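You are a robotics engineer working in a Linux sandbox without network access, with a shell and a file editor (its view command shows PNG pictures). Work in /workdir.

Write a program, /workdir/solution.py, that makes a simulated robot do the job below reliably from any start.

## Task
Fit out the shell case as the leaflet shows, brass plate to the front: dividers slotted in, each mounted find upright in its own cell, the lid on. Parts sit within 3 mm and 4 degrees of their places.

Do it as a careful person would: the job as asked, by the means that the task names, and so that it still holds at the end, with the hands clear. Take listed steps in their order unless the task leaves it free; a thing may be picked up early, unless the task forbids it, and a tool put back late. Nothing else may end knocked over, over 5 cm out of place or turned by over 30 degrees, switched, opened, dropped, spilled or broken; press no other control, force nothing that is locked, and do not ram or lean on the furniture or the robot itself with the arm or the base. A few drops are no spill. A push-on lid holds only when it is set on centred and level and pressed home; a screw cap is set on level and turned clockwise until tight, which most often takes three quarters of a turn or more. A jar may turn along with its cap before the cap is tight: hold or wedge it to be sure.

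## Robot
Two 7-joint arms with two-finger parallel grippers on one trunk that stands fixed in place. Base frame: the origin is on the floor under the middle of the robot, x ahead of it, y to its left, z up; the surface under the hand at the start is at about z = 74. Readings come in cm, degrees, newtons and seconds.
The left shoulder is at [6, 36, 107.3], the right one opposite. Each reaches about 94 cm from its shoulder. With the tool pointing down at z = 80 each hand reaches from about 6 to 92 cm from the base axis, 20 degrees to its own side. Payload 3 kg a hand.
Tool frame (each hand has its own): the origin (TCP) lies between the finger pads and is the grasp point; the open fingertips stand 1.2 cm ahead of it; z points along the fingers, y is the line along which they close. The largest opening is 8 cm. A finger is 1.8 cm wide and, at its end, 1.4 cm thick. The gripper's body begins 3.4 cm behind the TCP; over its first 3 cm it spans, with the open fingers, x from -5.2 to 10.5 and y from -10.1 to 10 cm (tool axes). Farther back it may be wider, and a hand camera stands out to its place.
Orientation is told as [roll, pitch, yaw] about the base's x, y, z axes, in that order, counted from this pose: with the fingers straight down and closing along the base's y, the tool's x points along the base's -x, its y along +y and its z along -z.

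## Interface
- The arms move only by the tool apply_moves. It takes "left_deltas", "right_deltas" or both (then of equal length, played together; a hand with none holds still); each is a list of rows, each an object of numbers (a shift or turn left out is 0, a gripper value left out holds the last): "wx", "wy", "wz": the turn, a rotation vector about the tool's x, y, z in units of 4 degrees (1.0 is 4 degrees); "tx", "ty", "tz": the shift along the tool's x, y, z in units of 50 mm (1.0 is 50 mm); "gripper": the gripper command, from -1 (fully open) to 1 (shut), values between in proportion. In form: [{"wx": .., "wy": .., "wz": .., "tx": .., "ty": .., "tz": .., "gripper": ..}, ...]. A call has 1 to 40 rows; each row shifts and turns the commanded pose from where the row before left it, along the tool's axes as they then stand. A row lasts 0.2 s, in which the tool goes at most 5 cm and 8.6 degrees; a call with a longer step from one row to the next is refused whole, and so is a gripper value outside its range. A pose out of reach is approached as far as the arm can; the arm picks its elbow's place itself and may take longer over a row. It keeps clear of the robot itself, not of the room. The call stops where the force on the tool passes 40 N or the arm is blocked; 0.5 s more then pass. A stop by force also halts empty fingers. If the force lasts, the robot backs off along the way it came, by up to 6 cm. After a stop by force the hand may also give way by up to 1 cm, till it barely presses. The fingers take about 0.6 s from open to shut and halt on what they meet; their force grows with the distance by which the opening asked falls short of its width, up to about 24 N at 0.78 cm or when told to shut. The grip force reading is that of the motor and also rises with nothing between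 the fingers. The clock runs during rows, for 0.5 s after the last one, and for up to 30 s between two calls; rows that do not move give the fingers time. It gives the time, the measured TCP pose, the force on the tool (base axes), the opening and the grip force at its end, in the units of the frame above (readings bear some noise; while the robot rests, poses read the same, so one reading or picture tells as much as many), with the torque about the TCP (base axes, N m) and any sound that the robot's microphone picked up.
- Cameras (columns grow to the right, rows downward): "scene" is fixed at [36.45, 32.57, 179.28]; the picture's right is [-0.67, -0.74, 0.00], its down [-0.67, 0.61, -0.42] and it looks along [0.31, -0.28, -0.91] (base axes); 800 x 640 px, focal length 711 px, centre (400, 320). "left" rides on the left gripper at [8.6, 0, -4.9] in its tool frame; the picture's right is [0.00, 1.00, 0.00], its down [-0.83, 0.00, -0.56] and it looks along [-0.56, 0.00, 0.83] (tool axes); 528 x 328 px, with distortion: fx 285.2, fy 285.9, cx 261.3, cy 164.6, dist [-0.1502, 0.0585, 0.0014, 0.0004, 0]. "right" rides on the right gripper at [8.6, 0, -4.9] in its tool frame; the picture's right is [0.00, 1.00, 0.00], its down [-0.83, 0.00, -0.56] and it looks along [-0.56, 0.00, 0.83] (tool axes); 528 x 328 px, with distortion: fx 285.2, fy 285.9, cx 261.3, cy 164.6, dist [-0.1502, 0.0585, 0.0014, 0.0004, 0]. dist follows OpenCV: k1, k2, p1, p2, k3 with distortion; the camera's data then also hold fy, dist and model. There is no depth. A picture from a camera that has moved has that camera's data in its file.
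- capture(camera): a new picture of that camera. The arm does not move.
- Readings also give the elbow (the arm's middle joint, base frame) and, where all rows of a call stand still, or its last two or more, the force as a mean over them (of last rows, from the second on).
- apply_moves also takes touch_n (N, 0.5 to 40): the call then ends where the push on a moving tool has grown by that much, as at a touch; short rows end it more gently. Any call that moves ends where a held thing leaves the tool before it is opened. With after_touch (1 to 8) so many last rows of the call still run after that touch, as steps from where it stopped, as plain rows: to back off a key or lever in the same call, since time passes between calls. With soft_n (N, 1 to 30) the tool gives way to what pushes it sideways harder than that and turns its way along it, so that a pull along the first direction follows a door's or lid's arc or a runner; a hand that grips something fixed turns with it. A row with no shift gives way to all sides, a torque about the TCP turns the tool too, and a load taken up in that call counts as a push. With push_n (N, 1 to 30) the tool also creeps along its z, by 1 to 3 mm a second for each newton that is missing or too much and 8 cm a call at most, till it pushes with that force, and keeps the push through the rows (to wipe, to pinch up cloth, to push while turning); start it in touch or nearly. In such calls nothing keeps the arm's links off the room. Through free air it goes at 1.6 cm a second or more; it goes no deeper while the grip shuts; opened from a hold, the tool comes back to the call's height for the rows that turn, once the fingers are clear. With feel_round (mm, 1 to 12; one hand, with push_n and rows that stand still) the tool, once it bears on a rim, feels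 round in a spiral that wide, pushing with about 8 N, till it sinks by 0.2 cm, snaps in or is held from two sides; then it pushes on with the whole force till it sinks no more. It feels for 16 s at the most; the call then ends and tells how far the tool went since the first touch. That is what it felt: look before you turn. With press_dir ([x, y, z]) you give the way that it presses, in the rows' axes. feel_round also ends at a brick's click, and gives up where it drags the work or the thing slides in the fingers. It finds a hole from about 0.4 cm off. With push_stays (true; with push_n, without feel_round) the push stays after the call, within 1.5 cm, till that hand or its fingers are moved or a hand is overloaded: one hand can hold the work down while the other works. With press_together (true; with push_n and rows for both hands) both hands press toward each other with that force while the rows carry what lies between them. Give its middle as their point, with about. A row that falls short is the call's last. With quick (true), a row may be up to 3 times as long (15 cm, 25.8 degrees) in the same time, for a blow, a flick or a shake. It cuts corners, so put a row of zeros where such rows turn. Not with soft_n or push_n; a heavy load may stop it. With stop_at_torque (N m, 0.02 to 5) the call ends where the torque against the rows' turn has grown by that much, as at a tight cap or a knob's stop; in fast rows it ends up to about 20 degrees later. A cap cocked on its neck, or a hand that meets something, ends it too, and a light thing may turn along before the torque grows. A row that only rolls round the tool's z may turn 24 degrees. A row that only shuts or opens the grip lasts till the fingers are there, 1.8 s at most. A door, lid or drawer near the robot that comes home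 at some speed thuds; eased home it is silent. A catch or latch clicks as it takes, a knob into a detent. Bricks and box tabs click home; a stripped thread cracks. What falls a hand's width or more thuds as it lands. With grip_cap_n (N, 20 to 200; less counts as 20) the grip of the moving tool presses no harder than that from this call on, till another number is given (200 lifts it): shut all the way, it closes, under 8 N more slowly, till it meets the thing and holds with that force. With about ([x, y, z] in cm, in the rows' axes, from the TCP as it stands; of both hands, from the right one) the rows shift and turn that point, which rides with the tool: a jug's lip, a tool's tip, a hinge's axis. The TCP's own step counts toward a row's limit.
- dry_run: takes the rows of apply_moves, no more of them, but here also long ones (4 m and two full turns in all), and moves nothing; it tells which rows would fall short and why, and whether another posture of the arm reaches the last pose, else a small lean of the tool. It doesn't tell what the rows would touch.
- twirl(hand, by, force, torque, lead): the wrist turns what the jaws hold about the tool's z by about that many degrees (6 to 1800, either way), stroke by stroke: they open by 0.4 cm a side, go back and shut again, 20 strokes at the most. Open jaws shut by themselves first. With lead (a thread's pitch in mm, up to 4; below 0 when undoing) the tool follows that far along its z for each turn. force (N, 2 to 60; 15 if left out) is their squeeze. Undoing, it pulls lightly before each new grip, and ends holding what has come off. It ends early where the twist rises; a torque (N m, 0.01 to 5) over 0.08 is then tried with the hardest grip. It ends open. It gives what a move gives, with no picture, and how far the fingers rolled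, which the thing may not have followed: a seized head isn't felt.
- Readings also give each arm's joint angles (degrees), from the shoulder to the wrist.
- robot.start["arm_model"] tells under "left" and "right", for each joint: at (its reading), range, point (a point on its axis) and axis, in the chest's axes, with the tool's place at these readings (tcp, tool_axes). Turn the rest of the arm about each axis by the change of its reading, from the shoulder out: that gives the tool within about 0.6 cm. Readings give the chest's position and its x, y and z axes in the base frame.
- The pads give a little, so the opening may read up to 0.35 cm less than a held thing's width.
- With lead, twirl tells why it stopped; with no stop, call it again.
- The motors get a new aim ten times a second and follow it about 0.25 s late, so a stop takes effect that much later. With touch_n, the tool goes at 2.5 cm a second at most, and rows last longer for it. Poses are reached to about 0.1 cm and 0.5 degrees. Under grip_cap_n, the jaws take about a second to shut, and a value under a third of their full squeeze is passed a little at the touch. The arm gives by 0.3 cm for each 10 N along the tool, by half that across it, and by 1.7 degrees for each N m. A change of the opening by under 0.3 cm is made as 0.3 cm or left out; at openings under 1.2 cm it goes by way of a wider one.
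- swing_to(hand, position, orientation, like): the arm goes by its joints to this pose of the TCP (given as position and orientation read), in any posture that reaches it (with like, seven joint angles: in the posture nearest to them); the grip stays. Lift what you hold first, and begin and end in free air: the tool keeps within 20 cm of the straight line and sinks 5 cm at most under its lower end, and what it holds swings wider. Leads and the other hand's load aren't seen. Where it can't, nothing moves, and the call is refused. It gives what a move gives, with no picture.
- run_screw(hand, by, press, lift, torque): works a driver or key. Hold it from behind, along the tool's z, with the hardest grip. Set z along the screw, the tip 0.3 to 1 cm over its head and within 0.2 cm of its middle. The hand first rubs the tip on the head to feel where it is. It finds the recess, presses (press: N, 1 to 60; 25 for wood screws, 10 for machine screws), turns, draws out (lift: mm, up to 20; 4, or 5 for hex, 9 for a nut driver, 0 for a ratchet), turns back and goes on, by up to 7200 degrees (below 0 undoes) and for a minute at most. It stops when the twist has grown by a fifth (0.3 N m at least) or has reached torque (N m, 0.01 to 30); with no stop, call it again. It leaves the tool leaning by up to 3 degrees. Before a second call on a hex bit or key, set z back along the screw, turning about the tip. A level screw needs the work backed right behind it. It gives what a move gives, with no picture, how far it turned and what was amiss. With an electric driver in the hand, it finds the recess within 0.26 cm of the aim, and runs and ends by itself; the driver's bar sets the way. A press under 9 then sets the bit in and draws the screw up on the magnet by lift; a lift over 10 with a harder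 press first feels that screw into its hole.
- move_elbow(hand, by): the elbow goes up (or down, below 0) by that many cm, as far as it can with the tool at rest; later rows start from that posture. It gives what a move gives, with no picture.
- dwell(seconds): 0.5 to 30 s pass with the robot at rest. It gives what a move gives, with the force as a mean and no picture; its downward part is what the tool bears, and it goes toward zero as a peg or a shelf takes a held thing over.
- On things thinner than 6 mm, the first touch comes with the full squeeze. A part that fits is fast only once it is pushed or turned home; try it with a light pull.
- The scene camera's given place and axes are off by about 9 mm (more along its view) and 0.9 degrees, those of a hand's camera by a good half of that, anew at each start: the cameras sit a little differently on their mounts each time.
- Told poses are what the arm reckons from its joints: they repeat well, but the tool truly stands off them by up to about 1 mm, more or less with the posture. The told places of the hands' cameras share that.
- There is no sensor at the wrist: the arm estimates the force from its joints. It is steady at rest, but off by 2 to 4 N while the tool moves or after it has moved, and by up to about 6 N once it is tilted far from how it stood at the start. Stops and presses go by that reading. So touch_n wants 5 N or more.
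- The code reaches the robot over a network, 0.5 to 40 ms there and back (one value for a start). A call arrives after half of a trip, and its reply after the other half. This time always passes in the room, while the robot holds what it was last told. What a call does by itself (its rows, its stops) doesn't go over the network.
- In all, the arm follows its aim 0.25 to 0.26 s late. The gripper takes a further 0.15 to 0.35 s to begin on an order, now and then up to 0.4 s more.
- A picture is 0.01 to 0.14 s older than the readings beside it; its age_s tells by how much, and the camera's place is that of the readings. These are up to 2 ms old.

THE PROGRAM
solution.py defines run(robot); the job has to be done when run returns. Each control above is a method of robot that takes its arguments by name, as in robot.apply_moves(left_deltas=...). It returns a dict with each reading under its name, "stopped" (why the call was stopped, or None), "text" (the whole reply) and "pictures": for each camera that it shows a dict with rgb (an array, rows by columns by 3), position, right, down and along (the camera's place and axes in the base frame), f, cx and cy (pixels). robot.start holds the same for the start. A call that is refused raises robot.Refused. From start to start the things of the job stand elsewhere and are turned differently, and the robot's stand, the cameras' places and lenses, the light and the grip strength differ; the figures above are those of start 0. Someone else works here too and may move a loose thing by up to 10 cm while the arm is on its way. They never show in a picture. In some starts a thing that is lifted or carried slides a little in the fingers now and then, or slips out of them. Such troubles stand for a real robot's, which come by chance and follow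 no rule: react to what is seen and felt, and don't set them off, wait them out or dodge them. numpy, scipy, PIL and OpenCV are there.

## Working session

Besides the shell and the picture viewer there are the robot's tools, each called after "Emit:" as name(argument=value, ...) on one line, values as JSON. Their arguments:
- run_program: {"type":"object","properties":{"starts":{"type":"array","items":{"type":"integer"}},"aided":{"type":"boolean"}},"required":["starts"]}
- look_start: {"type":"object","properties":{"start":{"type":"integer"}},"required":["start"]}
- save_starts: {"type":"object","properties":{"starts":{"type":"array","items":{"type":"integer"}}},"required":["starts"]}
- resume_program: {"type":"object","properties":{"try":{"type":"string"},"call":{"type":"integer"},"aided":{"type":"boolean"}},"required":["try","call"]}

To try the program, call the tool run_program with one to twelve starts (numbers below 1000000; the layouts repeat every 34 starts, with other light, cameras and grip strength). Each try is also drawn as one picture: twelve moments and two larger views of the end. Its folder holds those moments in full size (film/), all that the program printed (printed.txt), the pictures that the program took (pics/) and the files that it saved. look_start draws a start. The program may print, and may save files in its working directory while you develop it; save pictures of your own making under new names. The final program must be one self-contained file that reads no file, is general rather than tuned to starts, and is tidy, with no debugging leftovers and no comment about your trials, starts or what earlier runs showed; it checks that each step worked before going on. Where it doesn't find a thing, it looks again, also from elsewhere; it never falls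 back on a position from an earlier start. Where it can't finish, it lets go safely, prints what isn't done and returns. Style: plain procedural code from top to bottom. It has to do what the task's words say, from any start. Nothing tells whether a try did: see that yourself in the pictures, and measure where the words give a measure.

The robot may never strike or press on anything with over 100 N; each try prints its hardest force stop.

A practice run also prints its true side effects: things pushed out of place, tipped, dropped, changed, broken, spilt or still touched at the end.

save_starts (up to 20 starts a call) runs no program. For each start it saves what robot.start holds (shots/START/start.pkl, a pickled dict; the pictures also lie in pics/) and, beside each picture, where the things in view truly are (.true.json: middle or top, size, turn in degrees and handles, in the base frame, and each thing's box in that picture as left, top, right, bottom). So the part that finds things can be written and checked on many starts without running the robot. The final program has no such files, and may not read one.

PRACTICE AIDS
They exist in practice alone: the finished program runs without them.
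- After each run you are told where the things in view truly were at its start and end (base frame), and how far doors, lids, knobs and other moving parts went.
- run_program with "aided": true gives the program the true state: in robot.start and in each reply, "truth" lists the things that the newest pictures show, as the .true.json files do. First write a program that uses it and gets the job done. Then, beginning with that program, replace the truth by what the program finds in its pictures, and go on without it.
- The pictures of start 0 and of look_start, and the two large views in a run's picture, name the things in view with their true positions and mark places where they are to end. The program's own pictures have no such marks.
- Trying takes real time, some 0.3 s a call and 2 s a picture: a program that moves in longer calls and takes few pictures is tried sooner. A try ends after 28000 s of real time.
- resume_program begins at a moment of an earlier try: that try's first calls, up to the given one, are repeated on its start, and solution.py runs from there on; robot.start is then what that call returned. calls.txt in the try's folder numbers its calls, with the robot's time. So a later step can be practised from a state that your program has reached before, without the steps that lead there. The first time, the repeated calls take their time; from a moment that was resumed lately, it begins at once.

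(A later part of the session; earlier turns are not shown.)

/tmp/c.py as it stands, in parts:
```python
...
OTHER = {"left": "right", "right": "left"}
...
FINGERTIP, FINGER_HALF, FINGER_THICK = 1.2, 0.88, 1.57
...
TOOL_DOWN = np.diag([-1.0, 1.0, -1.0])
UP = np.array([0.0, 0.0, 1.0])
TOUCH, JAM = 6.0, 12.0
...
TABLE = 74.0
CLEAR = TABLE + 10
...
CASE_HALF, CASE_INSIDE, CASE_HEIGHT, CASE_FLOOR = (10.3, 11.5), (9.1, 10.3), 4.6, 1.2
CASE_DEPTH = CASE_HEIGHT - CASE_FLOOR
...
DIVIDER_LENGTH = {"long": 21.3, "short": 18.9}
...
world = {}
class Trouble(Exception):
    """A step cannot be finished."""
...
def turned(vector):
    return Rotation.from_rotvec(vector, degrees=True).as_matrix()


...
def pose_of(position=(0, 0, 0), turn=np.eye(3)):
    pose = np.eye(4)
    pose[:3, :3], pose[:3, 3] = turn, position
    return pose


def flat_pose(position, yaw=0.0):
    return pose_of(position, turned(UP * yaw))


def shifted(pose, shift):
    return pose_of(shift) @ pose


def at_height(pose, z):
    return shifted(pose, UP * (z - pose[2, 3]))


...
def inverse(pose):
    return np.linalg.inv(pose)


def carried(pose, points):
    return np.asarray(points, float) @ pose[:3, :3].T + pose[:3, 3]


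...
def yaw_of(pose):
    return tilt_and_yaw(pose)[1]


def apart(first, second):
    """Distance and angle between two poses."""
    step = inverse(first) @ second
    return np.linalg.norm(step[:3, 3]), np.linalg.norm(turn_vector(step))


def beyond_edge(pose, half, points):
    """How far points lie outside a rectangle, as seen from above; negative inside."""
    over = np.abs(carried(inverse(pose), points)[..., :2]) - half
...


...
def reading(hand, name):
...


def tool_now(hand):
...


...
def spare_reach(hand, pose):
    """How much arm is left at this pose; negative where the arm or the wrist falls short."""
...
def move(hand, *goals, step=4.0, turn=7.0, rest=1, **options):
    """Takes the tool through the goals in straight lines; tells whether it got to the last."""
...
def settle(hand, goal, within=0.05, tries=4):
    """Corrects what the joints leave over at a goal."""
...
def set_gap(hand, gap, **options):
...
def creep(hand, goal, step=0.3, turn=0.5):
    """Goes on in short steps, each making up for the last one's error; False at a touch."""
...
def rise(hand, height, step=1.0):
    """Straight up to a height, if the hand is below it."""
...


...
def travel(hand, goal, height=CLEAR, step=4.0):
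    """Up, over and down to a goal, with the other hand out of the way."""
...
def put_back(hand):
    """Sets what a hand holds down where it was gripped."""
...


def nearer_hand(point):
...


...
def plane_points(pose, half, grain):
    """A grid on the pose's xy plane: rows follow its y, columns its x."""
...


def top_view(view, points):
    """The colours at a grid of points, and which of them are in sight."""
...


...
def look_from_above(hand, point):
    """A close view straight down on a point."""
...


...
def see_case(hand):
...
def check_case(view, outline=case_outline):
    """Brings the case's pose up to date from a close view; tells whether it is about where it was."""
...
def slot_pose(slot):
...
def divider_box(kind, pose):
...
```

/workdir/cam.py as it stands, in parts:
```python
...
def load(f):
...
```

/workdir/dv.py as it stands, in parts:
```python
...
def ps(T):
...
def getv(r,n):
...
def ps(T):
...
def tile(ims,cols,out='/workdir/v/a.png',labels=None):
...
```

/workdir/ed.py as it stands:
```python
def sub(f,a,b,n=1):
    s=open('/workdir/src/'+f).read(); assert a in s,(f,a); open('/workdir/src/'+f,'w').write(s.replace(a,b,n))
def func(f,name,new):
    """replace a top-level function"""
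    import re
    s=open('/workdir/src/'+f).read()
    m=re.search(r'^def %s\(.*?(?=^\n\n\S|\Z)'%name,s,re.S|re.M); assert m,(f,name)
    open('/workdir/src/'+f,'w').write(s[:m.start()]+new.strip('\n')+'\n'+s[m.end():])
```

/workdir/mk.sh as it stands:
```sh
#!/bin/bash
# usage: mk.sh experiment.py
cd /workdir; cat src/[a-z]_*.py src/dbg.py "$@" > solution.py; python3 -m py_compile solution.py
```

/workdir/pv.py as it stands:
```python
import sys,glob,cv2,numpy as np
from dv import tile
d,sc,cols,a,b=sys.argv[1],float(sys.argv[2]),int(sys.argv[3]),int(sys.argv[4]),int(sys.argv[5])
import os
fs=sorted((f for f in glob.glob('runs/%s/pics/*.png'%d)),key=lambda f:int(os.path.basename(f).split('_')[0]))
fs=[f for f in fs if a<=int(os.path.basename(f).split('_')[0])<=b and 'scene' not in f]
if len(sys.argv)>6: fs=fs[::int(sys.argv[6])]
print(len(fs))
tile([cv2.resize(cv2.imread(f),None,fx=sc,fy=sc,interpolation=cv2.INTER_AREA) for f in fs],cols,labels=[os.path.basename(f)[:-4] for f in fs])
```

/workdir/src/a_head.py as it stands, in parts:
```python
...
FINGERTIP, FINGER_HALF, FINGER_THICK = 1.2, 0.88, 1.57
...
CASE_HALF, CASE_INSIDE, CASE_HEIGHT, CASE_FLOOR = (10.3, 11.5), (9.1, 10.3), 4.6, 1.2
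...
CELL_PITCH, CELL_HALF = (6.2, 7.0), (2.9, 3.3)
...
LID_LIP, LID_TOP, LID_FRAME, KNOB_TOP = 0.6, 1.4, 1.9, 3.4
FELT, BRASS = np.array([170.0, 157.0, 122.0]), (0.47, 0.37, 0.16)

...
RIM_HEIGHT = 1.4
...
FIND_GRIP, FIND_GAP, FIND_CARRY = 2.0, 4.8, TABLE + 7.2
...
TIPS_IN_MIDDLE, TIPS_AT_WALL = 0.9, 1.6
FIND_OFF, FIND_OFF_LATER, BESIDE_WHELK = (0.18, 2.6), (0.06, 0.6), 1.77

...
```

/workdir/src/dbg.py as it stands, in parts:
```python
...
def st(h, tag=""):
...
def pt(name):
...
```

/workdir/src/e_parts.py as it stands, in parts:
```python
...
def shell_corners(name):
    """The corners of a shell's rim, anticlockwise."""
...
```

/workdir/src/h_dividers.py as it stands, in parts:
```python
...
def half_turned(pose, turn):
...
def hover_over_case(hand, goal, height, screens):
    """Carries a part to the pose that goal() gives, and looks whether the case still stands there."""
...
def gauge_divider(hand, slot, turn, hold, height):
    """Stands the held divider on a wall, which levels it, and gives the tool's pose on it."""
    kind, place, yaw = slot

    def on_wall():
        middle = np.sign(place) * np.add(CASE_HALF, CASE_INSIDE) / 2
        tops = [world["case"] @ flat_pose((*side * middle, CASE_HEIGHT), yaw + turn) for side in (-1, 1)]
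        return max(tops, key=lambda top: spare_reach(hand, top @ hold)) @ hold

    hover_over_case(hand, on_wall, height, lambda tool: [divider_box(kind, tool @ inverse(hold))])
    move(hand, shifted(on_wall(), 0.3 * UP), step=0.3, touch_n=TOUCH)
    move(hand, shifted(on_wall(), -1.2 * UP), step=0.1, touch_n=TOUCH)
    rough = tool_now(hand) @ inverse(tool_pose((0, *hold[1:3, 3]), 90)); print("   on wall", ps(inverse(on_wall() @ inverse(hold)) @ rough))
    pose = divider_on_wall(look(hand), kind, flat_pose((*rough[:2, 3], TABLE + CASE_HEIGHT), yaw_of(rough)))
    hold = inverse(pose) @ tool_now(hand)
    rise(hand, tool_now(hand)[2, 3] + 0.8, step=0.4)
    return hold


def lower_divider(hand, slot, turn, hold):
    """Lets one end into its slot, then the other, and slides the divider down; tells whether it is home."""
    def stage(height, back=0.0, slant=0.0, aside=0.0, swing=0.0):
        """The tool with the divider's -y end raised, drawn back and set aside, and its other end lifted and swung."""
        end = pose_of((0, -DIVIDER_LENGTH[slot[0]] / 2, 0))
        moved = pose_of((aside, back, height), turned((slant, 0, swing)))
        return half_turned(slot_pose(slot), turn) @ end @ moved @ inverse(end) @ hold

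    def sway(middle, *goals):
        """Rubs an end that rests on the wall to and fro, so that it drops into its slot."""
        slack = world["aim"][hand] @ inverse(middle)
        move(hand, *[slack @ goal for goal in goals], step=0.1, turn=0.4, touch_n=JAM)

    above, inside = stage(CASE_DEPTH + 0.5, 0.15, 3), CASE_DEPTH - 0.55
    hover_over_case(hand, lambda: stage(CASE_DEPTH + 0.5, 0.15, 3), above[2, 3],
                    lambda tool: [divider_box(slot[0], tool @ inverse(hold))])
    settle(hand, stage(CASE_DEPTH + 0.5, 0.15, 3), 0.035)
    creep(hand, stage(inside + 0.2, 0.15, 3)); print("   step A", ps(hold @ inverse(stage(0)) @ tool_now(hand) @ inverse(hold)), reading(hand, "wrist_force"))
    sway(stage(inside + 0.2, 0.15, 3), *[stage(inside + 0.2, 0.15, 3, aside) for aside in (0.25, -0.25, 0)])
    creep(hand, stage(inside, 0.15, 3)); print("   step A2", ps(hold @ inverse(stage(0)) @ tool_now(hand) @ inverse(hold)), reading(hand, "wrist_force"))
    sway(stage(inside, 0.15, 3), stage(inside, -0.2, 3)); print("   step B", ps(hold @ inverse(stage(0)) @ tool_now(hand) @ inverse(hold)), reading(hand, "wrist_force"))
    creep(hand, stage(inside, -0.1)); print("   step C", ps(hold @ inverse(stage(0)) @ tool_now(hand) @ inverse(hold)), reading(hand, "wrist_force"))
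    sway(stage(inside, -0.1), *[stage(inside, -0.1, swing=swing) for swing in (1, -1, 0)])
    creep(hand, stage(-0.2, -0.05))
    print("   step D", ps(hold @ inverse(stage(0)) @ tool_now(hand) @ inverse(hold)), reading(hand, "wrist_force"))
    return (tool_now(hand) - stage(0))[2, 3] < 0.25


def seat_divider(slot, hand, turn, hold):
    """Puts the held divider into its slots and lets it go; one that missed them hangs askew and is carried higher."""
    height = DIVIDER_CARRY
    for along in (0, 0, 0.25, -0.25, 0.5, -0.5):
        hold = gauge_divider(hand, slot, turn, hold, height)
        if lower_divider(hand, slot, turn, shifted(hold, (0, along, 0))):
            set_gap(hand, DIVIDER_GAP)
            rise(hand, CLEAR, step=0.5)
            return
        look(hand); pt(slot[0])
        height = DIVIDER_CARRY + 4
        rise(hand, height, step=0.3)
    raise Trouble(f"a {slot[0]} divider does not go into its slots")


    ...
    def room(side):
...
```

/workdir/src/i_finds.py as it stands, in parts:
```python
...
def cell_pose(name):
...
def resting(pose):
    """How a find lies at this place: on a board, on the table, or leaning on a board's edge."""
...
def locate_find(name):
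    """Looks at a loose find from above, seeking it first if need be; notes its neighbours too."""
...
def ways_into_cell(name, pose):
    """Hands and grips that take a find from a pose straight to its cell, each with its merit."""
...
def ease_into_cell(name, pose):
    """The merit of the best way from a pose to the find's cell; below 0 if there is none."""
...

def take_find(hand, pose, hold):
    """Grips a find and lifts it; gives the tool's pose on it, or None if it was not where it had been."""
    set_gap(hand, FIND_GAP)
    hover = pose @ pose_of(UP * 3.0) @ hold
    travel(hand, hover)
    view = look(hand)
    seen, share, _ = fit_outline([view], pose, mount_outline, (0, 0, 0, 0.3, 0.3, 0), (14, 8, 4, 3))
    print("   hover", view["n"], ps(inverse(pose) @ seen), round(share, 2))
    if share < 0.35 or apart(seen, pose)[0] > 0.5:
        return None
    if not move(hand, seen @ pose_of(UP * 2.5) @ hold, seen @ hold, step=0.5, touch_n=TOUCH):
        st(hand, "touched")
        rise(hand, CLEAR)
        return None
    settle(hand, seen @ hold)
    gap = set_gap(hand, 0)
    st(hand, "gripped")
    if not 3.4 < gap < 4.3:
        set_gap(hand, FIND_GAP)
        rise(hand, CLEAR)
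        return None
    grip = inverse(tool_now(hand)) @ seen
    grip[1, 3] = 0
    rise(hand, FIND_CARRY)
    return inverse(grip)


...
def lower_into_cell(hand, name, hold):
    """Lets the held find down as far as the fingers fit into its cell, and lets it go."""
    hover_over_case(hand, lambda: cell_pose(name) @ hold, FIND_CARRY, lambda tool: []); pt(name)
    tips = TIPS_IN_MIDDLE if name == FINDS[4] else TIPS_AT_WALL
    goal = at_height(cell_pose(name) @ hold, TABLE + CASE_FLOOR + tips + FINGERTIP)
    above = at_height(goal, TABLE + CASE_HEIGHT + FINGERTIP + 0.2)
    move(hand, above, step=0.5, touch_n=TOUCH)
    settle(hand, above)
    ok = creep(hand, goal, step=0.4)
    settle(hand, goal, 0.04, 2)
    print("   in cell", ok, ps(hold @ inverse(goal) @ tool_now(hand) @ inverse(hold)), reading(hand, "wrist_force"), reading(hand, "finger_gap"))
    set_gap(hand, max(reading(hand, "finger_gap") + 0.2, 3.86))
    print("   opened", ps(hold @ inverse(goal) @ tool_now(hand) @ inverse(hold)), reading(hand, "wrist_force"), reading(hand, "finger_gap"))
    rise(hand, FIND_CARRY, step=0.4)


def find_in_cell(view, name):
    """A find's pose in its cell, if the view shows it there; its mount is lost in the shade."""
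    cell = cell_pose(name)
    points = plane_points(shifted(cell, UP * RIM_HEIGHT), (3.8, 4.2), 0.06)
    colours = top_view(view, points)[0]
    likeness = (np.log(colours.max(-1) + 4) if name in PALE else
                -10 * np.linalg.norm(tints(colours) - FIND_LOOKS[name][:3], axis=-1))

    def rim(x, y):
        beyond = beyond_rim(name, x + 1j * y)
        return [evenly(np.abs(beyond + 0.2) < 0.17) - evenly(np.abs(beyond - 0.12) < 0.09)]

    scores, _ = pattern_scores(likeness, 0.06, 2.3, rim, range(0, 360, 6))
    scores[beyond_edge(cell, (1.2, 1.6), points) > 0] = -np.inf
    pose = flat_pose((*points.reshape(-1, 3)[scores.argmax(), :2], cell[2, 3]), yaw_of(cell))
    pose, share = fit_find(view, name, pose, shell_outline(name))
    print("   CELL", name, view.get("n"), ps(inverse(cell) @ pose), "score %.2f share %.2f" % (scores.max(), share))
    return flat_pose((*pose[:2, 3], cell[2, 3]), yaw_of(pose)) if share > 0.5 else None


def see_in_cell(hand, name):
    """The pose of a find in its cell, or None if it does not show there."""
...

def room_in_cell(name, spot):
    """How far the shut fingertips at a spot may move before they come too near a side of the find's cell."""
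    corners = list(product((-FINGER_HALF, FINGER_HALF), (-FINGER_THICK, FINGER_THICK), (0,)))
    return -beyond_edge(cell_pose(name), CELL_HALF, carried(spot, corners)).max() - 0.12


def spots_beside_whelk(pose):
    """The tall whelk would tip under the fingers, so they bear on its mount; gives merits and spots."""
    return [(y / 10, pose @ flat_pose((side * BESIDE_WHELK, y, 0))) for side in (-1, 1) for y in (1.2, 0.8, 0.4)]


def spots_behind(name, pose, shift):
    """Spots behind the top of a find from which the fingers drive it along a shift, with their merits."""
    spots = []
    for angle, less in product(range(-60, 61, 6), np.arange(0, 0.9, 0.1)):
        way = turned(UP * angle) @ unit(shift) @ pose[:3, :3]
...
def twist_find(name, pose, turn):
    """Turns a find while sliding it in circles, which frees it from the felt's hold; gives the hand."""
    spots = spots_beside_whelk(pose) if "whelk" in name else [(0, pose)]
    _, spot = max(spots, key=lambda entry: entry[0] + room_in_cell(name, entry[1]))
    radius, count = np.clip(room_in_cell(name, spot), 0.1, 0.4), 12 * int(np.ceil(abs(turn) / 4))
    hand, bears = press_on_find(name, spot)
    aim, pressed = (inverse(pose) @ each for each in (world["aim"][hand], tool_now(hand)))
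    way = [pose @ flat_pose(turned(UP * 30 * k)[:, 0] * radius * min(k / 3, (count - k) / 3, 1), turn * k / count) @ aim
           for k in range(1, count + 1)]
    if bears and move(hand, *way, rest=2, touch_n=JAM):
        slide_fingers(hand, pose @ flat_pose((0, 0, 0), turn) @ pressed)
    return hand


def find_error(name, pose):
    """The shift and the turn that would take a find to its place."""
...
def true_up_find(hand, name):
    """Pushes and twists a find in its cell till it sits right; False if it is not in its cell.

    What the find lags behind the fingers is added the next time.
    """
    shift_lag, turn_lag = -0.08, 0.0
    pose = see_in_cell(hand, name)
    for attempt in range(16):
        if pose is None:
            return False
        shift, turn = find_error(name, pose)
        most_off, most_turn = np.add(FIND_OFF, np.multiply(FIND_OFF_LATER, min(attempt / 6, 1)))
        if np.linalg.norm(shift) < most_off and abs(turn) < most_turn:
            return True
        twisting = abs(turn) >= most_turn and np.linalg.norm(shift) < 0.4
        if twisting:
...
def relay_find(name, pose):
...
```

```bash
cd /workdir && cp -r src src_bak_053 && cat > p54.py <<'EOF'
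from ed import *
func('h_dividers.py','lower_divider','''def lower_divider(hand, slot, turn, hold):
    """Lets one end into its slot and pushes it home, then the other; tells whether the divider slid down."""
    def stage(height, back, slant=0.0, aside=0.0, swing=0.0):
        """The tool with the divider's -y end raised, drawn back and set aside, and its other end lifted and swung."""
        end = pose_of((0, -DIVIDER_LENGTH[slot[0]] / 2, 0))
        moved = pose_of((aside, back, height), turned((slant, 0, swing)))
        return half_turned(slot_pose(slot), turn) @ end @ moved @ inverse(end) @ hold

    def rub(start, *stages):
        """Rubs what rests on an edge to and fro, so that it drops into its slot."""
        slack = world["aim"][hand] @ inverse(stage(*start))
        move(hand, *[slack @ stage(*each) for each in stages], step=0.1, turn=0.4, touch_n=JAM)

    above, inside = (CASE_DEPTH + 0.5, 0.25, 3), CASE_DEPTH - 0.55
    hover_over_case(hand, lambda: stage(*above), stage(*above)[2, 3], lambda tool: [divider_box(slot[0], tool @ inverse(hold))])
    settle(hand, stage(*above), 0.035)
    for start, *stages in (
            [(inside + 0.2, 0.25, 3)] + [(inside + 0.2, 0.25, 3, aside) for aside in (0.25, -0.25, 0)],
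            [(inside, 0.25, 3), (inside, -0.05, 3, 0.12), (inside, -0.15, 3, -0.12), (inside, -0.3, 3)],
            [(inside, -0.25), (inside - 0.1, -0.25, 0, 0, 1), (inside - 0.3, -0.25, 0, 0, -1), (inside - 0.4, -0.25)]):
        creep(hand, stage(*start))
        rub(start, *stages); print("   step", ps(hold @ inverse(stage(0, 0)) @ tool_now(hand) @ inverse(hold)), reading(hand, "wrist_force"))
    for _ in range(3):
        creep(hand, stage(-0.2, -0.2)); print("   step D", ps(hold @ inverse(stage(0, 0)) @ tool_now(hand) @ inverse(hold)), reading(hand, "wrist_force"))
        height = (tool_now(hand) - stage(0, 0))[2, 3]
        if height < 0.25:
            return True
        rub((height, -0.2), (height, -0.35, 0, 0.2), (height, -0.1, 0, -0.2), (height, -0.2))
    return False
''')
sub('h_dividers.py','move(hand, shifted(on_wall(), -1.2 * UP), step=0.1, touch_n=TOUCH)','move(hand, shifted(on_wall(), -1.2 * UP), step=0.1, touch_n=JAM)')
sub('h_dividers.py','for along in (0, 0, 0.25, -0.25, 0.5, -0.5):','for along in (0, 0, -0.2, 0, 0.2, -0.4):')
EOF
PYTHONPATH=. python3 p54.py && grep -n "def lower_divider" -A3 src/h_dividers.py && python3 dv.py runs/052_start104 1.0 3 79 80 81 82 83 84; grep -n "CELL purple" runs/052_start104/printed.txt | head
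```

```text
131:def lower_divider(hand, slot, turn, hold):
132-    """Lets one end into its slot and pushes it home, then the other; tells whether the divider slid down."""
133-    def stage(height, back, slant=0.0, aside=0.0, swing=0.0):
134-        """The tool with the divider's -y end raised, drawn back and set aside, and its other end lifted and swung."""
233:   CELL purple scallop 79 [-0.36 1.09 -0.02 | y -0.76 t 0.00 0.00] score 0.87 share 0.80
238:   CELL purple scallop 80 [0.10 0.25 -0.03 | y -1.18 t 0.00 0.00] score 0.85 share 0.84
244:   CELL purple scallop 81 [-0.01 -0.17 -0.00 | y -1.50 t 0.00 0.00] score 0.90 share 0.34
```

View /workdir/v/a.png

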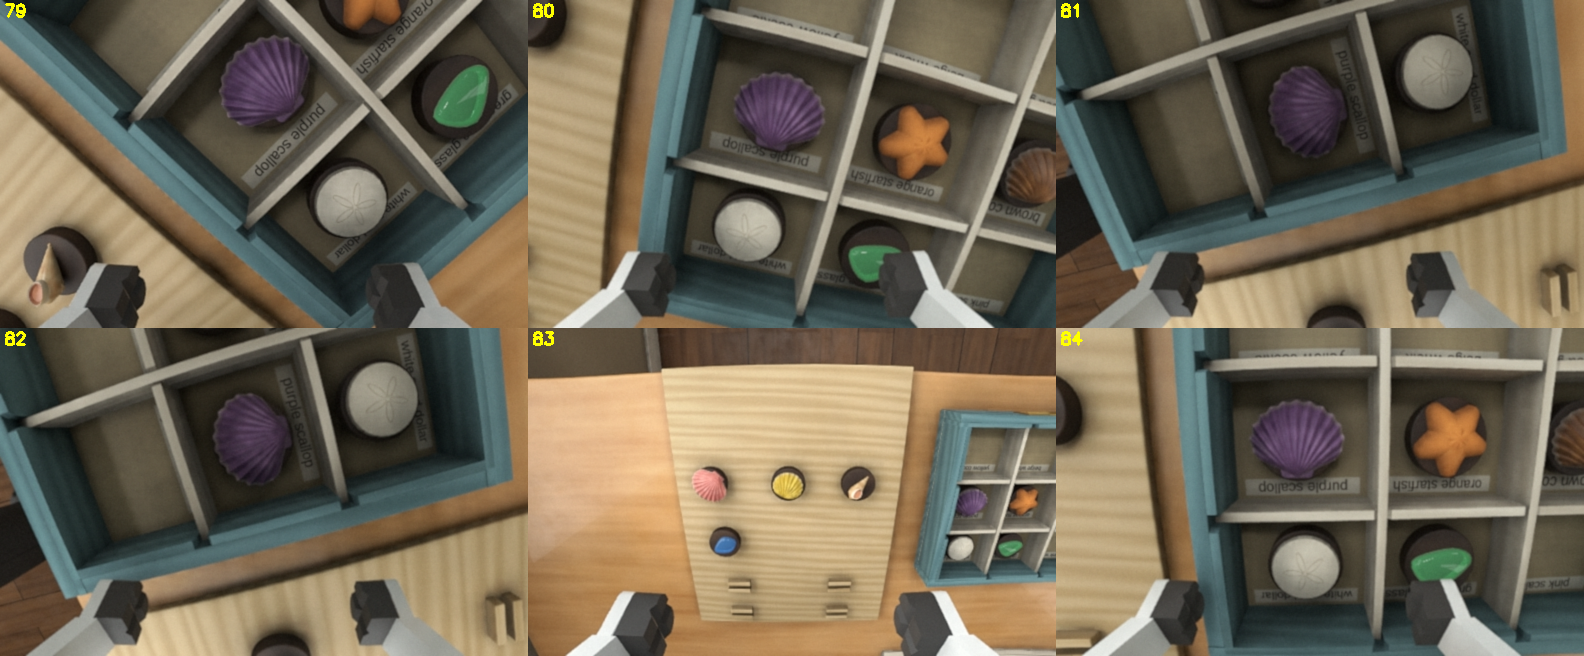

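```bash
cd /workdir && cat > cellstat.py <<'EOF'
from dv import *
import re,sys,io,contextlib
import dv
rows=[]
for d in sorted(glob.glob('runs/052_*')+glob.glob('runs/042_*')):
    for l in open(d+'/printed.txt'):
        m=re.match(r'\s+CELL (.+?) (\d+) \[.*score (\S+) share (\S+)',l)
        if m: rows.append((d,m[1],int(m[2]),float(m[3]),float(m[4])))
print(len(rows))
import collections
by=collections.defaultdict(list)
for r in rows: by[r[1]].append(r)
for n,rs in by.items():
    sh=np.array([r[4] for r in rs]); sc=np.array([r[3] for r in rs])
    print(n,len(rs),'share min/p10/med',sh.min(),np.percentile(sh,10).round(2),np.median(sh),'score min/p10/med',sc.min(),np.percentile(sc,10).round(2),np.median(sc))
pickle.dump(rows,open('cellrows.pkl','wb'))
EOF
python3 cellstat.py; sed -n '/^def pattern_scores/,/^def /p;/^def evenly/,/^def /p;/^def spot_finds/,/^def /p' src/f_survey.py
```

```text
253
pink scallop 36 share min/p10/med 0.64 0.76 0.865 score min/p10/med 0.56 0.59 0.66
green sea glass 31 share min/p10/med 0.78 0.83 0.89 score min/p10/med 1.07 1.08 1.16
white sand dollar 29 share min/p10/med 0.85 1.0 1.0 score min/p10/med 0.6 1.2 1.26
brown cockle 26 share min/p10/med 0.95 0.98 1.0 score min/p10/med 0.69 0.82 0.85
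orange starfish 24 share min/p10/med 0.61 0.65 0.71 score min/p10/med 0.75 0.81 0.955
purple scallop 27 share min/p10/med 0.34 0.71 0.81 score min/p10/med 0.82 0.84 0.88
blue sea glass 25 share min/p10/med 0.92 0.93 0.97 score min/p10/med 1.6 1.7 1.8
beige whelk 32 share min/p10/med 0.87 0.93 0.96 score min/p10/med 0.79 0.82 0.865
yellow cockle 23 share min/p10/med 0.96 0.96 0.99 score min/p10/med 1.14 1.21 1.25
def pattern_scores(values, grain, half, patterns, yaws):
    """For each point of a map, how well it matches all patterns of (x, y) at best, and at which yaw."""
    local = plane_points(np.eye(4), (half, half), grain)
    best, best_yaw = np.full(values.shape, -np.inf), np.zeros(values.shape)
    for yaw in yaws:
        x, y, _ = np.moveaxis(local @ turned(UP * yaw), -1, 0)
        score = np.min([cv2.filter2D(values.astype(np.float32), -1, pattern.astype(np.float32),
                                     borderType=cv2.BORDER_CONSTANT) for pattern in patterns(x, y)], 0)
        best_yaw[score > best], best = yaw, np.maximum(score, best)
    return best, best_yaw


def evenly(mask):
def evenly(mask):
    return mask / mask.sum()


def peaks(scores, points, least, spacing, count):
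def spot_finds(view):
    """Rough poses of the finds that a view shows, by name."""
    points, colours, seen = table_map(view, TABLE + 2.2, 0.2)
    plain = seen & ~is_teal(colours)
    if plain.sum() < 100:
        return {}
    value = colours.max(-1)
    level = np.percentile(value[plain], 60)
    dark = np.clip((0.57 - value / level) / 0.15, 0, 1) * plain
    radius = np.linalg.norm(plane_points(np.eye(4), (3.2, 3.2), 0.2), axis=-1)

    def mean(values, inner, outer):
        return cv2.filter2D(values.astype(np.float32), -1, evenly((radius >= inner) & (radius < outer)))

    shell = mean(colours * (1.02 - dark)[..., None], 0, 1) / mean(1.02 - dark, 0, 1)[..., None]
    looks = np.dstack([tints(shell), shell.max(-1) / level, mean(dark, 1.1, 2.1), mean(dark, 2.6, 3.1)])
    misses = [(looks - FIND_LOOKS[name]) / LOOKS_SPREAD / (1.7 if "glass" in name else 1) for name in FINDS]
    likeness = np.dstack([-np.minimum(miss ** 2, LOOKS_MOST).sum(-1) for miss in misses])
    likeness[mean(seen, 0, 1.7) < 0.95] = -99
    likeness[likeness < likeness.max(-1, keepdims=True) - 3] = -99
    found = {}
    for name, scores in zip(FINDS, np.moveaxis(likeness, -1, 0)):
        for index in peaks(scores, points, -13, 3, 3):
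            pose = flat_pose((*points[index][:2], TABLE + BOARD_THICK))
            width = pixels_for(view, pose, 1.2)
            pose, share, _ = fit_outline([view], pose, round_outline(name), (0, 0, 0, 1, 1, 0),
                                         (width, width / 2, width / 4 + 2), slack=width / (3 if "scallop" in name else 6))
            score = scores[np.linalg.norm((points - pose[:3, 3])[..., :2], axis=-1) < 0.35].max(initial=-99)
            view.setdefault("dbg", []).append((name, pose, share, score, 0)); view["looks"] = looks, points
            if share + score / 50 > 0.55:
                found[name] = pose
                break
    return found


def pixels_for(view, pose, length):
```

```bash
cd /workdir && cat > p54b.py <<'EOF'
from ed import *
sub('i_finds.py','''    colours = top_view(view, points)[0]
    likeness = (np.log''','''    colours = top_view(view, points)[0]
    view = dict(view, image=view["image"] * max(CELL_LIGHT / np.median(colours.max(-1)), 1))
    likeness = (np.log''')
sub('a_head.py','FELT, BRASS = np.array([170.0, 157.0, 122.0]), (0.47, 0.37, 0.16)','FELT, BRASS, CELL_LIGHT = np.array([170.0, 157.0, 122.0]), (0.47, 0.37, 0.16), 130.0')
EOF
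PYTHONPATH=. python3 p54b.py && cat > cellstat2.py <<'EOF'
from dv import *
import re,sys,io,contextlib,collections
from multiprocessing import Pool
rows=pickle.load(open('cellrows.pkl','rb'))
G=find_in_cell.__globals__
def one(r):
    d,name,n,sc,sh=r
    v=getv(d,n); v['n']=n
    out=[]
    for L in (0,130,170):
        G['CELL_LIGHT']=L
        b=io.StringIO()
        with contextlib.redirect_stdout(b): find_in_cell(v,name)
        m=re.search(r'\[(\S+) (\S+) (\S+) \| y (\S+).*score (\S+) share (\S+)',b.getvalue()); out.append([float(x) for x in m.groups()])
    pts=plane_points(shifted(cell_pose(name), UP * RIM_HEIGHT), (3.8, 4.2), 0.06)
    return name,np.array(out),np.median(top_view(v,pts)[0].max(-1))
with Pool(8) as p: res=p.map(one,rows)
by=collections.defaultdict(list)
for n,o,l in res: by[n].append((o,l))
for n,x in by.items():
    o=np.array([a for a,_ in x]); l=np.array([b for _,b in x])
    print(n,'light',l.min().round(),np.median(l).round(),'minshare',o[:,:,5].min(0),'med',np.median(o[:,:,5],0),'max change xy/yaw',np.abs(o[:,1:,:2]-o[:,:1,:2]).max((0,2)),np.abs(o[:,1:,3]-o[:,:1,3]).max(0))
EOF
nproc; time python3 cellstat2.py
```

```text
2
pink scallop light 65.0 88.0 minshare [0.66 0.72 0.72] med [0.86 0.88 0.88] max change xy/yaw [0.01 0.01] [1.57 1.75]
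green sea glass light 57.0 88.0 minshare [0.78 0.78 0.78] med [0.89 0.89 0.89] max change xy/yaw [0. 0.] [0. 0.]
white sand dollar light 64.0 85.0 minshare [0.85 0.85 0.85] med [1. 1. 1.] max change xy/yaw [0. 0.] [0. 0.]
brown cockle light 66.0 92.0 minshare [0.94 0.94 0.94] med [1. 1. 1.] max change xy/yaw [0. 0.] [0. 0.]
orange starfish light 89.0 109.0 minshare [0.6  0.61 0.61] med [0.71 0.71 0.71] max change xy/yaw [0. 0.] [0.03 0.03]
purple scallop light 53.0 94.0 minshare [0.31 0.73 0.73] med [0.8  0.81 0.81] max change xy/yaw [0.03 0.03] [1.48 1.48]
blue sea glass light 66.0 86.0 minshare [0.92 0.92 0.92] med [0.97 0.97 0.97] max change xy/yaw [0. 0.] [0. 0.]
beige whelk light 68.0 91.0 minshare [0.87 0.87 0.87] med [0.96 0.96 0.96] max change xy/yaw [0. 0.] [0. 0.]
yellow cockle light 64.0 100.0 minshare [0.96 0.96 0.96] med [0.99 0.99 0.99] max change xy/yaw [0. 0.] [0. 0.]
real	0m54.268s
user	1m43.727s
sys	0m3.375s
```

```bash
cd /workdir && cat > p54c.py <<'EOF'
from ed import *
func('i_finds.py','see_in_cell','''def see_in_cell(hand, name):
    """The pose of a find in its cell, or None if neither camera shows it there."""
    for camera in (hand, OTHER[hand]):
        view = look_from_above(camera, cell_pose(name)[:3, 3])
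        if not check_case(view):
            see_case(camera)
            view = look_from_above(camera, cell_pose(name)[:3, 3])
        pose = find_in_cell(view, name); pt(name)
        if pose is not None:
            return pose
    return None
''')
func('i_finds.py','place_find','''def carry_find(name, pose):
    """Takes a find to its cell and notes where it was left; gives the hand that did it."""
    merit, hand, start, hold = ways_into_cell(name, pose)[0]
    print("place", name, hand, "merit %.2f" % merit, "yaw %.0f" % yaw_of(hold @ pose_of((0, 0, 0), TOOL_DOWN)))
    try:
        hold = take_find(hand, start, hold)
        if hold is None:
            return hand
        lower_into_cell(hand, name, hold)
    except Slipped:
        rise(hand, CLEAR)
    world["finds"][name] = resting(pose_of(tool_now(hand)[:3, 3]))
    return hand


def place_find(name, may_wait=False):
    """Puts a find into its cell; one that has to be set down and gripped anew may wait for more room."""
    for _ in range(8):
        pose = locate_find(name)
        hand = nearer_hand(pose[:3, 3])
        if apart(pose, cell_pose(name))[0] > 2.5:
            if ease_into_cell(name, pose) >= (0.3 if may_wait else 0.1):
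                hand = carry_find(name, pose)
            elif may_wait:
                return
            else:
                relay_find(name, pose)
        if apart(world["finds"][name], cell_pose(name))[0] < 6 and true_up_find(hand, name):
            del world["finds"][name]
            world["placed"].append(name)
            return
    raise Trouble(f"the {name} is not in its cell")
''')
EOF
PYTHONPATH=. python3 p54c.py; cat runs/051_start106/printed.txt | tail -5; wc -l runs/051_start106/calls.txt; ls runs/051_start106/pics/*.png | wc -l;  ls runs/051_start106/pics | grep png | sort -n | tr '\n' ' ' | sed 's/.png//g'
```

```text
The beige whelk may sit a little off its place.
The beige whelk may sit a little off its place.
1277 runs/051_start106/calls.txt
167
000_left 000_right 000_scene 003_scene 005_left 008_left 010_left 012_left 015_left 017_left 022_right 025_right 027_right 029_right 032_right 034_right 039_left 043_right 046_right 050_right 067_right 071_right 087_right 092_right 110_left 122_left 125_left 138_left 143_right 157_right 160_left 164_left 175_left 178_left 182_left 219_left 221_left 223_left 225_left 229_left 237_left 241_left 244_left 284_left 286_left 288_left 291_right 295_right 301_right 304_right 308_right 348_left 350_left 353_left 357_right 360_right 371_right 374_right 377_right 418_left 420_left 422_left 426_right 428_right 434_left 440_left 458_left 477_left 481_right 485_right 491_right 508_right 511_right 516_left 525_left 544_left 548_right 551_right 558_right 578_right 580_right 583_right 593_right 596_right 601_left 605_right 607_right 609_right 614_left 624_left 641_left 645_right 648_right 655_right 673_right 697_left 701_right 706_left 715_left 729_left 741_left 751_left 766_left 780_left 790_left 805_left 816_left 826_left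 838_left 854_left 867_left 881_left 892_left 903_left 917_left 927_left 931_right 934_right 942_right 957_right 959_right 961_right 964_right 978_right 983_left 996_left 998_left 1002_right 1004_right 1009_left 1018_left 1036_left 1038_left 1050_left 1052_left 1054_left 1058_right 1062_left 1064_left 1068_right 1072_left 1093_left 1095_left 1109_left 1119_left 1131_left 1146_left 1158_left 1170_left 1184_left 1194_left 1207_left 1221_left 1233_left 1246_left 1256_left 1267_left 1280_left 1293_left 1297_right 1301_left 1304_left 1310_left 1312_left 1327_left 1331_right 1342_right 
```

```bash
cd /workdir && cat > pc.py <<'EOF'
import sys,glob,os,cv2,numpy as np
from dv import tile
d,cols,a,b=sys.argv[1],int(sys.argv[2]),int(sys.argv[3]),int(sys.argv[4])
fs=sorted((f for f in glob.glob('runs/%s/pics/*.png'%d)),key=lambda f:int(os.path.basename(f).split('_')[0]))
fs=[f for f in fs if a<=int(os.path.basename(f).split('_')[0])<=b and 'scene' not in f]
tile([cv2.resize(cv2.imread(f)[20:210,155:365],None,fx=1.2,fy=1.2) for f in fs],cols,labels=[os.path.basename(f)[:-4] for f in fs])
EOF
python3 pc.py 051_start106 7 697 930
```

```text
(no output)
```

View /workdir/v/a.png

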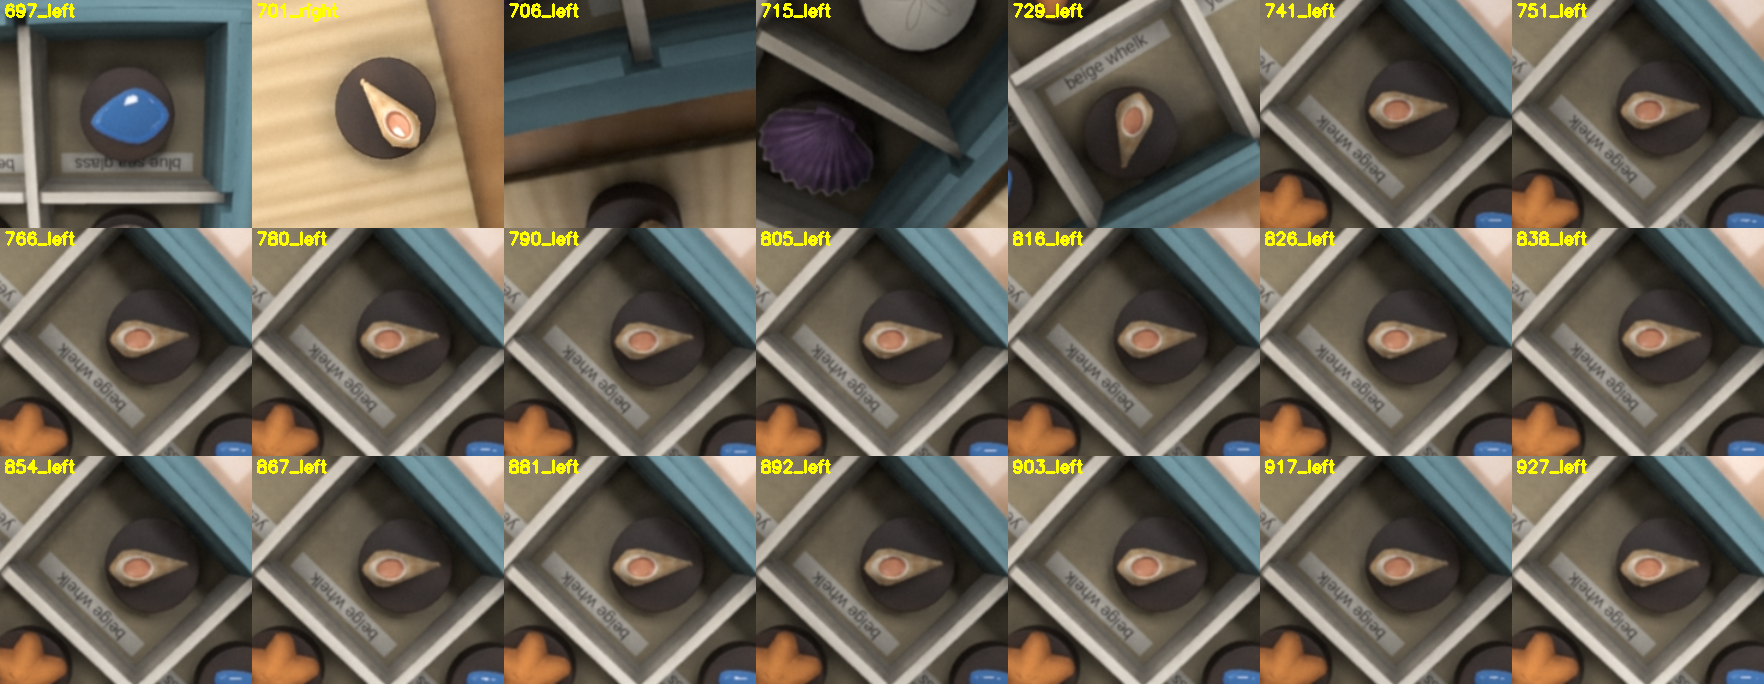

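```bash
cd /workdir && python3 pv.py 051_start106 1.0 3 701 715; grep -n "" runs/051_start106/calls.txt | head -3 | cut -c1-200; awk '$1+0>=700 && $1+0<=742' runs/051_start106/calls.txt | cut -c1-150 | head -50
```

```text
3
1:1 2.1 s swing_to
2:2 3.5 s swing_to
3:3 3.5 s capture
700 1092.0 s apply_moves
701 1092.9 s apply_moves
702 1093.8 s apply_moves
703 1094.8 s apply_moves
704 1095.7 s apply_moves
705 1096.6 s apply_moves
706 1097.5 s apply_moves
707 1098.6 s apply_moves
708 1100.5 s apply_moves
709 1103.0 s apply_moves
710 1104.9 s apply_moves
711 1105.0 s capture
712 1107.4 s apply_moves
713 1109.3 s apply_moves
714 1110.8 s apply_moves
715 1111.8 s apply_moves
716 1112.7 s apply_moves
717 1113.6 s apply_moves
718 1114.5 s apply_moves
719 1115.4 s apply_moves
720 1116.4 s apply_moves
721 1117.4 s apply_moves
722 1119.3 s apply_moves
723 1121.8 s apply_moves
724 1123.8 s apply_moves
725 1123.8 s capture
726 1126.2 s apply_moves
727 1128.2 s apply_moves
728 1129.7 s apply_moves
729 1130.6 s apply_moves
730 1131.5 s apply_moves
731 1132.5 s apply_moves
732 1134.5 s apply_moves
733 1137.0 s apply_moves
734 1138.9 s apply_moves
735 1138.9 s capture
736 1141.4 s apply_moves
737 1143.3 s apply_moves
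738 1144.8 s apply_moves
739 1145.8 s apply_moves
740 1146.7 s apply_moves
741 1147.6 s apply_moves
742 1148.5 s apply_moves
```

View /workdir/v/a.png

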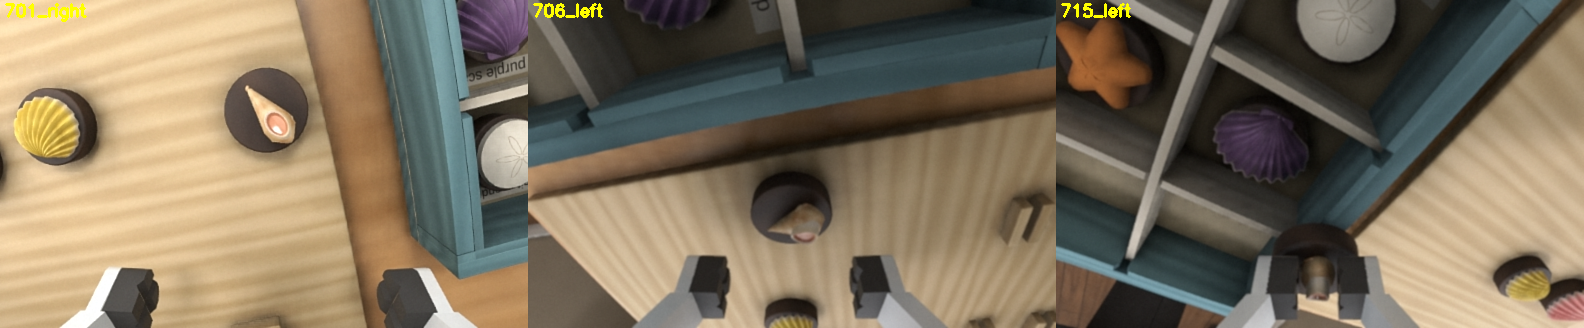

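```bash
cd /workdir && cat > p54d.py <<'EOF'
from ed import *
func('i_finds.py','spots_beside_whelk','''def spots_beside_whelk(pose):
    """The tall whelk would tip under the fingers, so they bear on its mount; gives merits and spots."""
    spots = []
    for side, angle, along in product((-1, 1), range(-12, 49, 6), np.linspace(-1.2, 1.2, 7)):
        beside = flat_pose((0, 0, 0), side * angle)
        out = (shell_corners("beige whelk") @ beside[:3, 0] * side).max() + FINGER_HALF + 0.17
        spots.append((along / 10 - abs(angle) / 100, pose @ beside @ pose_of((side * out, along, 0))))
    return spots
''')
func('i_finds.py','room_in_cell','''def room_in_cell(name, spot):
    """How far the shut fingers at a spot may move before they come too near a side of the find's cell."""
    tips, at_rim = (carried(spot, list(product((-FINGER_HALF, FINGER_HALF), (-half, half), (0,))))
                    for half in (FINGER_THICK, FINGER_THICK + 0.2 * ("whelk" in name)))
    return -max(*beyond_edge(cell_pose(name), CELL_HALF, tips), *beyond_edge(world["case"], CASE_INSIDE, at_rim)) - 0.12
''')
sub('i_finds.py','''    spots = spots_beside_whelk(pose) if "whelk" in name else [(0, pose)]
    _, spot = max(spots, key=lambda entry: entry[0] + room_in_cell(name, entry[1]))
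    radius, count = np.clip(room_in_cell(name, spot), 0.1, 0.4), 12 * int(np.ceil(abs(turn) / 4))
''','''    def room(spot):
        return min(room_in_cell(name, pose @ flat_pose((0, 0, 0), part * turn) @ inverse(pose) @ spot) for part in (0, 0.5, 1))

    spots = spots_beside_whelk(pose) if "whelk" in name else [(0, pose)]
    _, spot = max(spots, key=lambda entry: entry[0] + 3 * min(room(entry[1]), 0.4))
    radius, count = np.clip(room(spot), 0.1, 0.4), 12 * int(np.ceil(abs(turn) / 4))
''')
sub('i_finds.py','for attempt in range(16):','for attempt in range(24):')
sub('i_finds.py','''    """Lets the held find down as far as the fingers fit into its cell, and lets it go."""
    hover_over_case(hand, lambda: cell_pose(name) @ hold, FIND_CARRY, lambda tool: []); pt(name)
''','''    """Lets the held find down as far as the fingers fit into its cell; tells whether they still have its mount."""
    hover_over_case(hand, lambda: cell_pose(name) @ hold, FIND_CARRY, lambda tool: []); pt(name)
    if not holds_mount(hand):
        return False
''')
sub('i_finds.py','''    set_gap(hand, max(reading(hand, "finger_gap") + 0.2, 3.86))
    print("   opened", ps(hold @ inverse(goal) @ tool_now(hand) @ inverse(hold)), reading(hand, "wrist_force"), reading(hand, "finger_gap"))
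    rise(hand, FIND_CARRY, step=0.4)
''','''    return holds_mount(hand)
''')
sub('i_finds.py','''        lower_into_cell(hand, name, hold)
    except Slipped:
''','''        if lower_into_cell(hand, name, hold):
            set_gap(hand, max(reading(hand, "finger_gap") + 0.2, 3.86))
            rise(hand, FIND_CARRY, step=0.4)
        else:
            st(hand, "EVENT held by the shell")
            rise(hand, CLEAR, step=0.4)
            put_back(hand)
    except Slipped:
''')
sub('i_finds.py','''def take_find(hand, pose, hold):''','''def holds_mount(hand):
    """Whether the fingers are on a mount; when one slides down in them, they may catch its shell instead."""
    return 3.3 < reading(hand, "finger_gap") < 4.3


def take_find(hand, pose, hold):''')
sub('i_finds.py','''    gap = set_gap(hand, 0)
    st(hand, "gripped")
    if not 3.4 < gap < 4.3:
''','''    set_gap(hand, 0)
    st(hand, "gripped")
    if not holds_mount(hand):
''')
sub('a_head.py','FIND_OFF, FIND_OFF_LATER, BESIDE_WHELK = (0.18, 2.6), (0.06, 0.6), 1.77','FIND_OFF, FIND_OFF_LATER = (0.18, 2.6), (0.06, 0.6)')
EOF
PYTHONPATH=. python3 p54d.py && grep -h "in cell" runs/042_*/printed.txt runs/052_*/printed.txt | awk '{print $NF}' | sort -n | uniq -c | tr '\n' ';' ; cat > roomstat.py <<'EOF'
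from dv import *
world["case"]=flat_pose((65,0,74))
rng=np.random.default_rng(0)
for name in ("beige whelk","blue sea glass","pink scallop","orange starfish"):
    res=[]
    for k in range(150):
        lim=(1.0,1.4) if "scallop" not in name else (0.85,1.25)
        p=cell_pose(name)@flat_pose((rng.uniform(-1,1)*lim[0],rng.uniform(-1,1)*lim[1],0),rng.uniform(-180,180))
        shift=find_error(name,p)[0]
        sp=spots_beside_whelk(p) if "whelk" in name else spots_behind(name,p,shift)
        v,s=max(sp,key=lambda e:e[0]+20*min(room_in_cell(name,e[1]),0)+2*min(room_in_cell(name,shifted(e[1],shift)),0))
        res.append((v,room_in_cell(name,s),room_in_cell(name,shifted(s,shift))))
    res=np.array(res); print(name,np.percentile(res,[0,5,50],axis=0).T.round(2).tolist())
name="beige whelk"
for yaw in range(0,181,15):
    p=cell_pose(name)@flat_pose((0,0,0),yaw)
    out=[]
    for turn in (-30,-15,-4):
        room=lambda spot: min(room_in_cell(name, p @ flat_pose((0, 0, 0), part * turn) @ inverse(p) @ spot) for part in (0, 0.5, 1))
        v,s=max(spots_beside_whelk(p),key=lambda e:e[0]+3*min(room(e[1]),0.4)); out.append("%.2f %s"%(room(s),ps(inverse(p)@s)[:28]))
    print(yaw,*out)
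EOF
python3 roomstat.py
```

```text
      1 3.46;     12 3.5;     14 3.51;      4 3.53;      5 3.54;      5 3.55;     24 3.56;      3 3.57;      8 3.58;      1 3.59;      4 3.6;      1 3.66;      3 3.67;      6 3.69;      3 3.7;      5 3.71;      4 3.72;beige whelk [[-0.28, -0.21, -0.02], [-0.01, 0.01, 0.26], [-0.81, -0.35, 0.04]]
blue sea glass [[-0.65, -0.44, 0.48], [-0.01, -0.01, 0.04], [0.1, 0.31, 0.83]]
pink scallop [[-1.1, -0.41, 0.61], [-0.03, -0.0, 0.05], [0.07, 0.24, 0.67]]
orange starfish [[-0.62, -0.42, 0.34], [-0.01, -0.0, 0.03], [0.08, 0.32, 0.82]]
0 -0.00 [-1.35 0.86 0.00 | y -18.00  0.17 [1.40 1.12 0.00 | y 12.00 t  0.16 [1.56 1.37 0.00 | y 6.00 t 0
15 0.11 [1.35 0.86 0.00 | y 18.00 t  0.17 [-1.22 1.24 0.00 | y -18.00  0.25 [-1.22 1.24 0.00 | y -18.00 
30 0.06 [1.35 0.86 0.00 | y 18.00 t  0.20 [-1.72 -0.28 0.00 | y -18.00 0.20 [-1.72 -0.28 0.00 | y -18.00
45 0.06 [1.35 0.86 0.00 | y 18.00 t  0.06 [1.35 0.86 0.00 | y 18.00 t  0.21 [1.53 0.68 0.00 | y 24.00 t 
60 0.06 [1.35 0.86 0.00 | y 18.00 t  0.28 [1.47 0.48 0.00 | y 18.00 t  0.41 [1.47 0.48 0.00 | y 18.00 t 
75 0.28 [1.47 0.48 0.00 | y 18.00 t  0.40 [1.35 0.86 0.00 | y 18.00 t  0.47 [1.49 0.72 0.00 | y 12.00 t 
90 0.33 [1.57 0.33 0.00 | y 12.00 t  0.40 [1.68 0.18 0.00 | y 6.00 t 0 0.43 [-1.77 0.40 0.00 | y 0.00 t 
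105 0.21 [-1.77 0.00 0.00 | y 0.00 t  0.40 [-1.68 0.18 0.00 | y -6.00 t 0.40 [-1.68 0.18 0.00 | y -6.00 t
120 0.33 [-1.57 0.33 0.00 | y -12.00  0.40 [-1.35 0.86 0.00 | y -18.00  0.40 [-1.35 0.86 0.00 | y -18.00 
135 0.28 [-1.47 0.48 0.00 | y -18.00  0.28 [-1.47 0.48 0.00 | y -18.00  0.28 [-1.47 0.48 0.00 | y -18.00 
150 0.06 [-1.35 0.86 0.00 | y -18.00  0.06 [-1.35 0.86 0.00 | y -18.00  0.18 [1.72 -0.28 0.00 | y 18.00 t
165 0.06 [-1.35 0.86 0.00 | y -18.00  0.20 [1.72 -0.28 0.00 | y 18.00 t 0.31 [1.22 1.24 0.00 | y 18.00 t 
180 0.06 [-1.35 0.86 0.00 | y -18.00  0.17 [1.22 1.24 0.00 | y 18.00 t  0.16 [1.56 1.37 0.00 | y 6.00 t 0
```

```bash
cd /workdir && cat > e28.py <<'EOF'
_lower = lower_divider; _first = set(); _rng = np.random.default_rng(int(__import__("time").time()))
def lower_divider(hand, slot, turn, hold):
    if slot not in _first:
        _first.add(slot); e = _rng.choice([-1, 1], 3) * (0.18, 0.15, 0.3)
        hold = flat_pose((e[0], e[1], 0), e[2]) @ hold; print("   biased", e)
    return _lower(hand, slot, turn, hold)
_into = lower_into_cell
def lower_into_cell(hand, name, hold):
    if name in _first or ("whelk" not in name and _rng.random() < 0.5): return _into(hand, name, hold)
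    _first.add(name)
    for _ in range(50):
        e = _rng.uniform(-1, 1, 3) * (0.6, 0.9, 70)
        goal = at_height(cell_pose(name) @ flat_pose((e[0], e[1], 0), e[2]) @ hold, TABLE + CASE_HEIGHT + FINGERTIP + 0.2)
        if spare_reach(hand, goal) > 0.7: break
    print("   DROP", name, e)
    travel(hand, at_height(goal, FIND_CARRY), FIND_CARRY); move(hand, goal, step=0.5, touch_n=TOUCH)
    return True
EOF
cat full.py; ./mk.sh e28.py full.py && echo built
```

```text
def run(robot):
    try:
        _run(_Counter(robot))
        mark("end")
    except Exception:
        import traceback; traceback.print_exc(file=__import__("sys").stdout)
    print("\n" * 2500)
built
```

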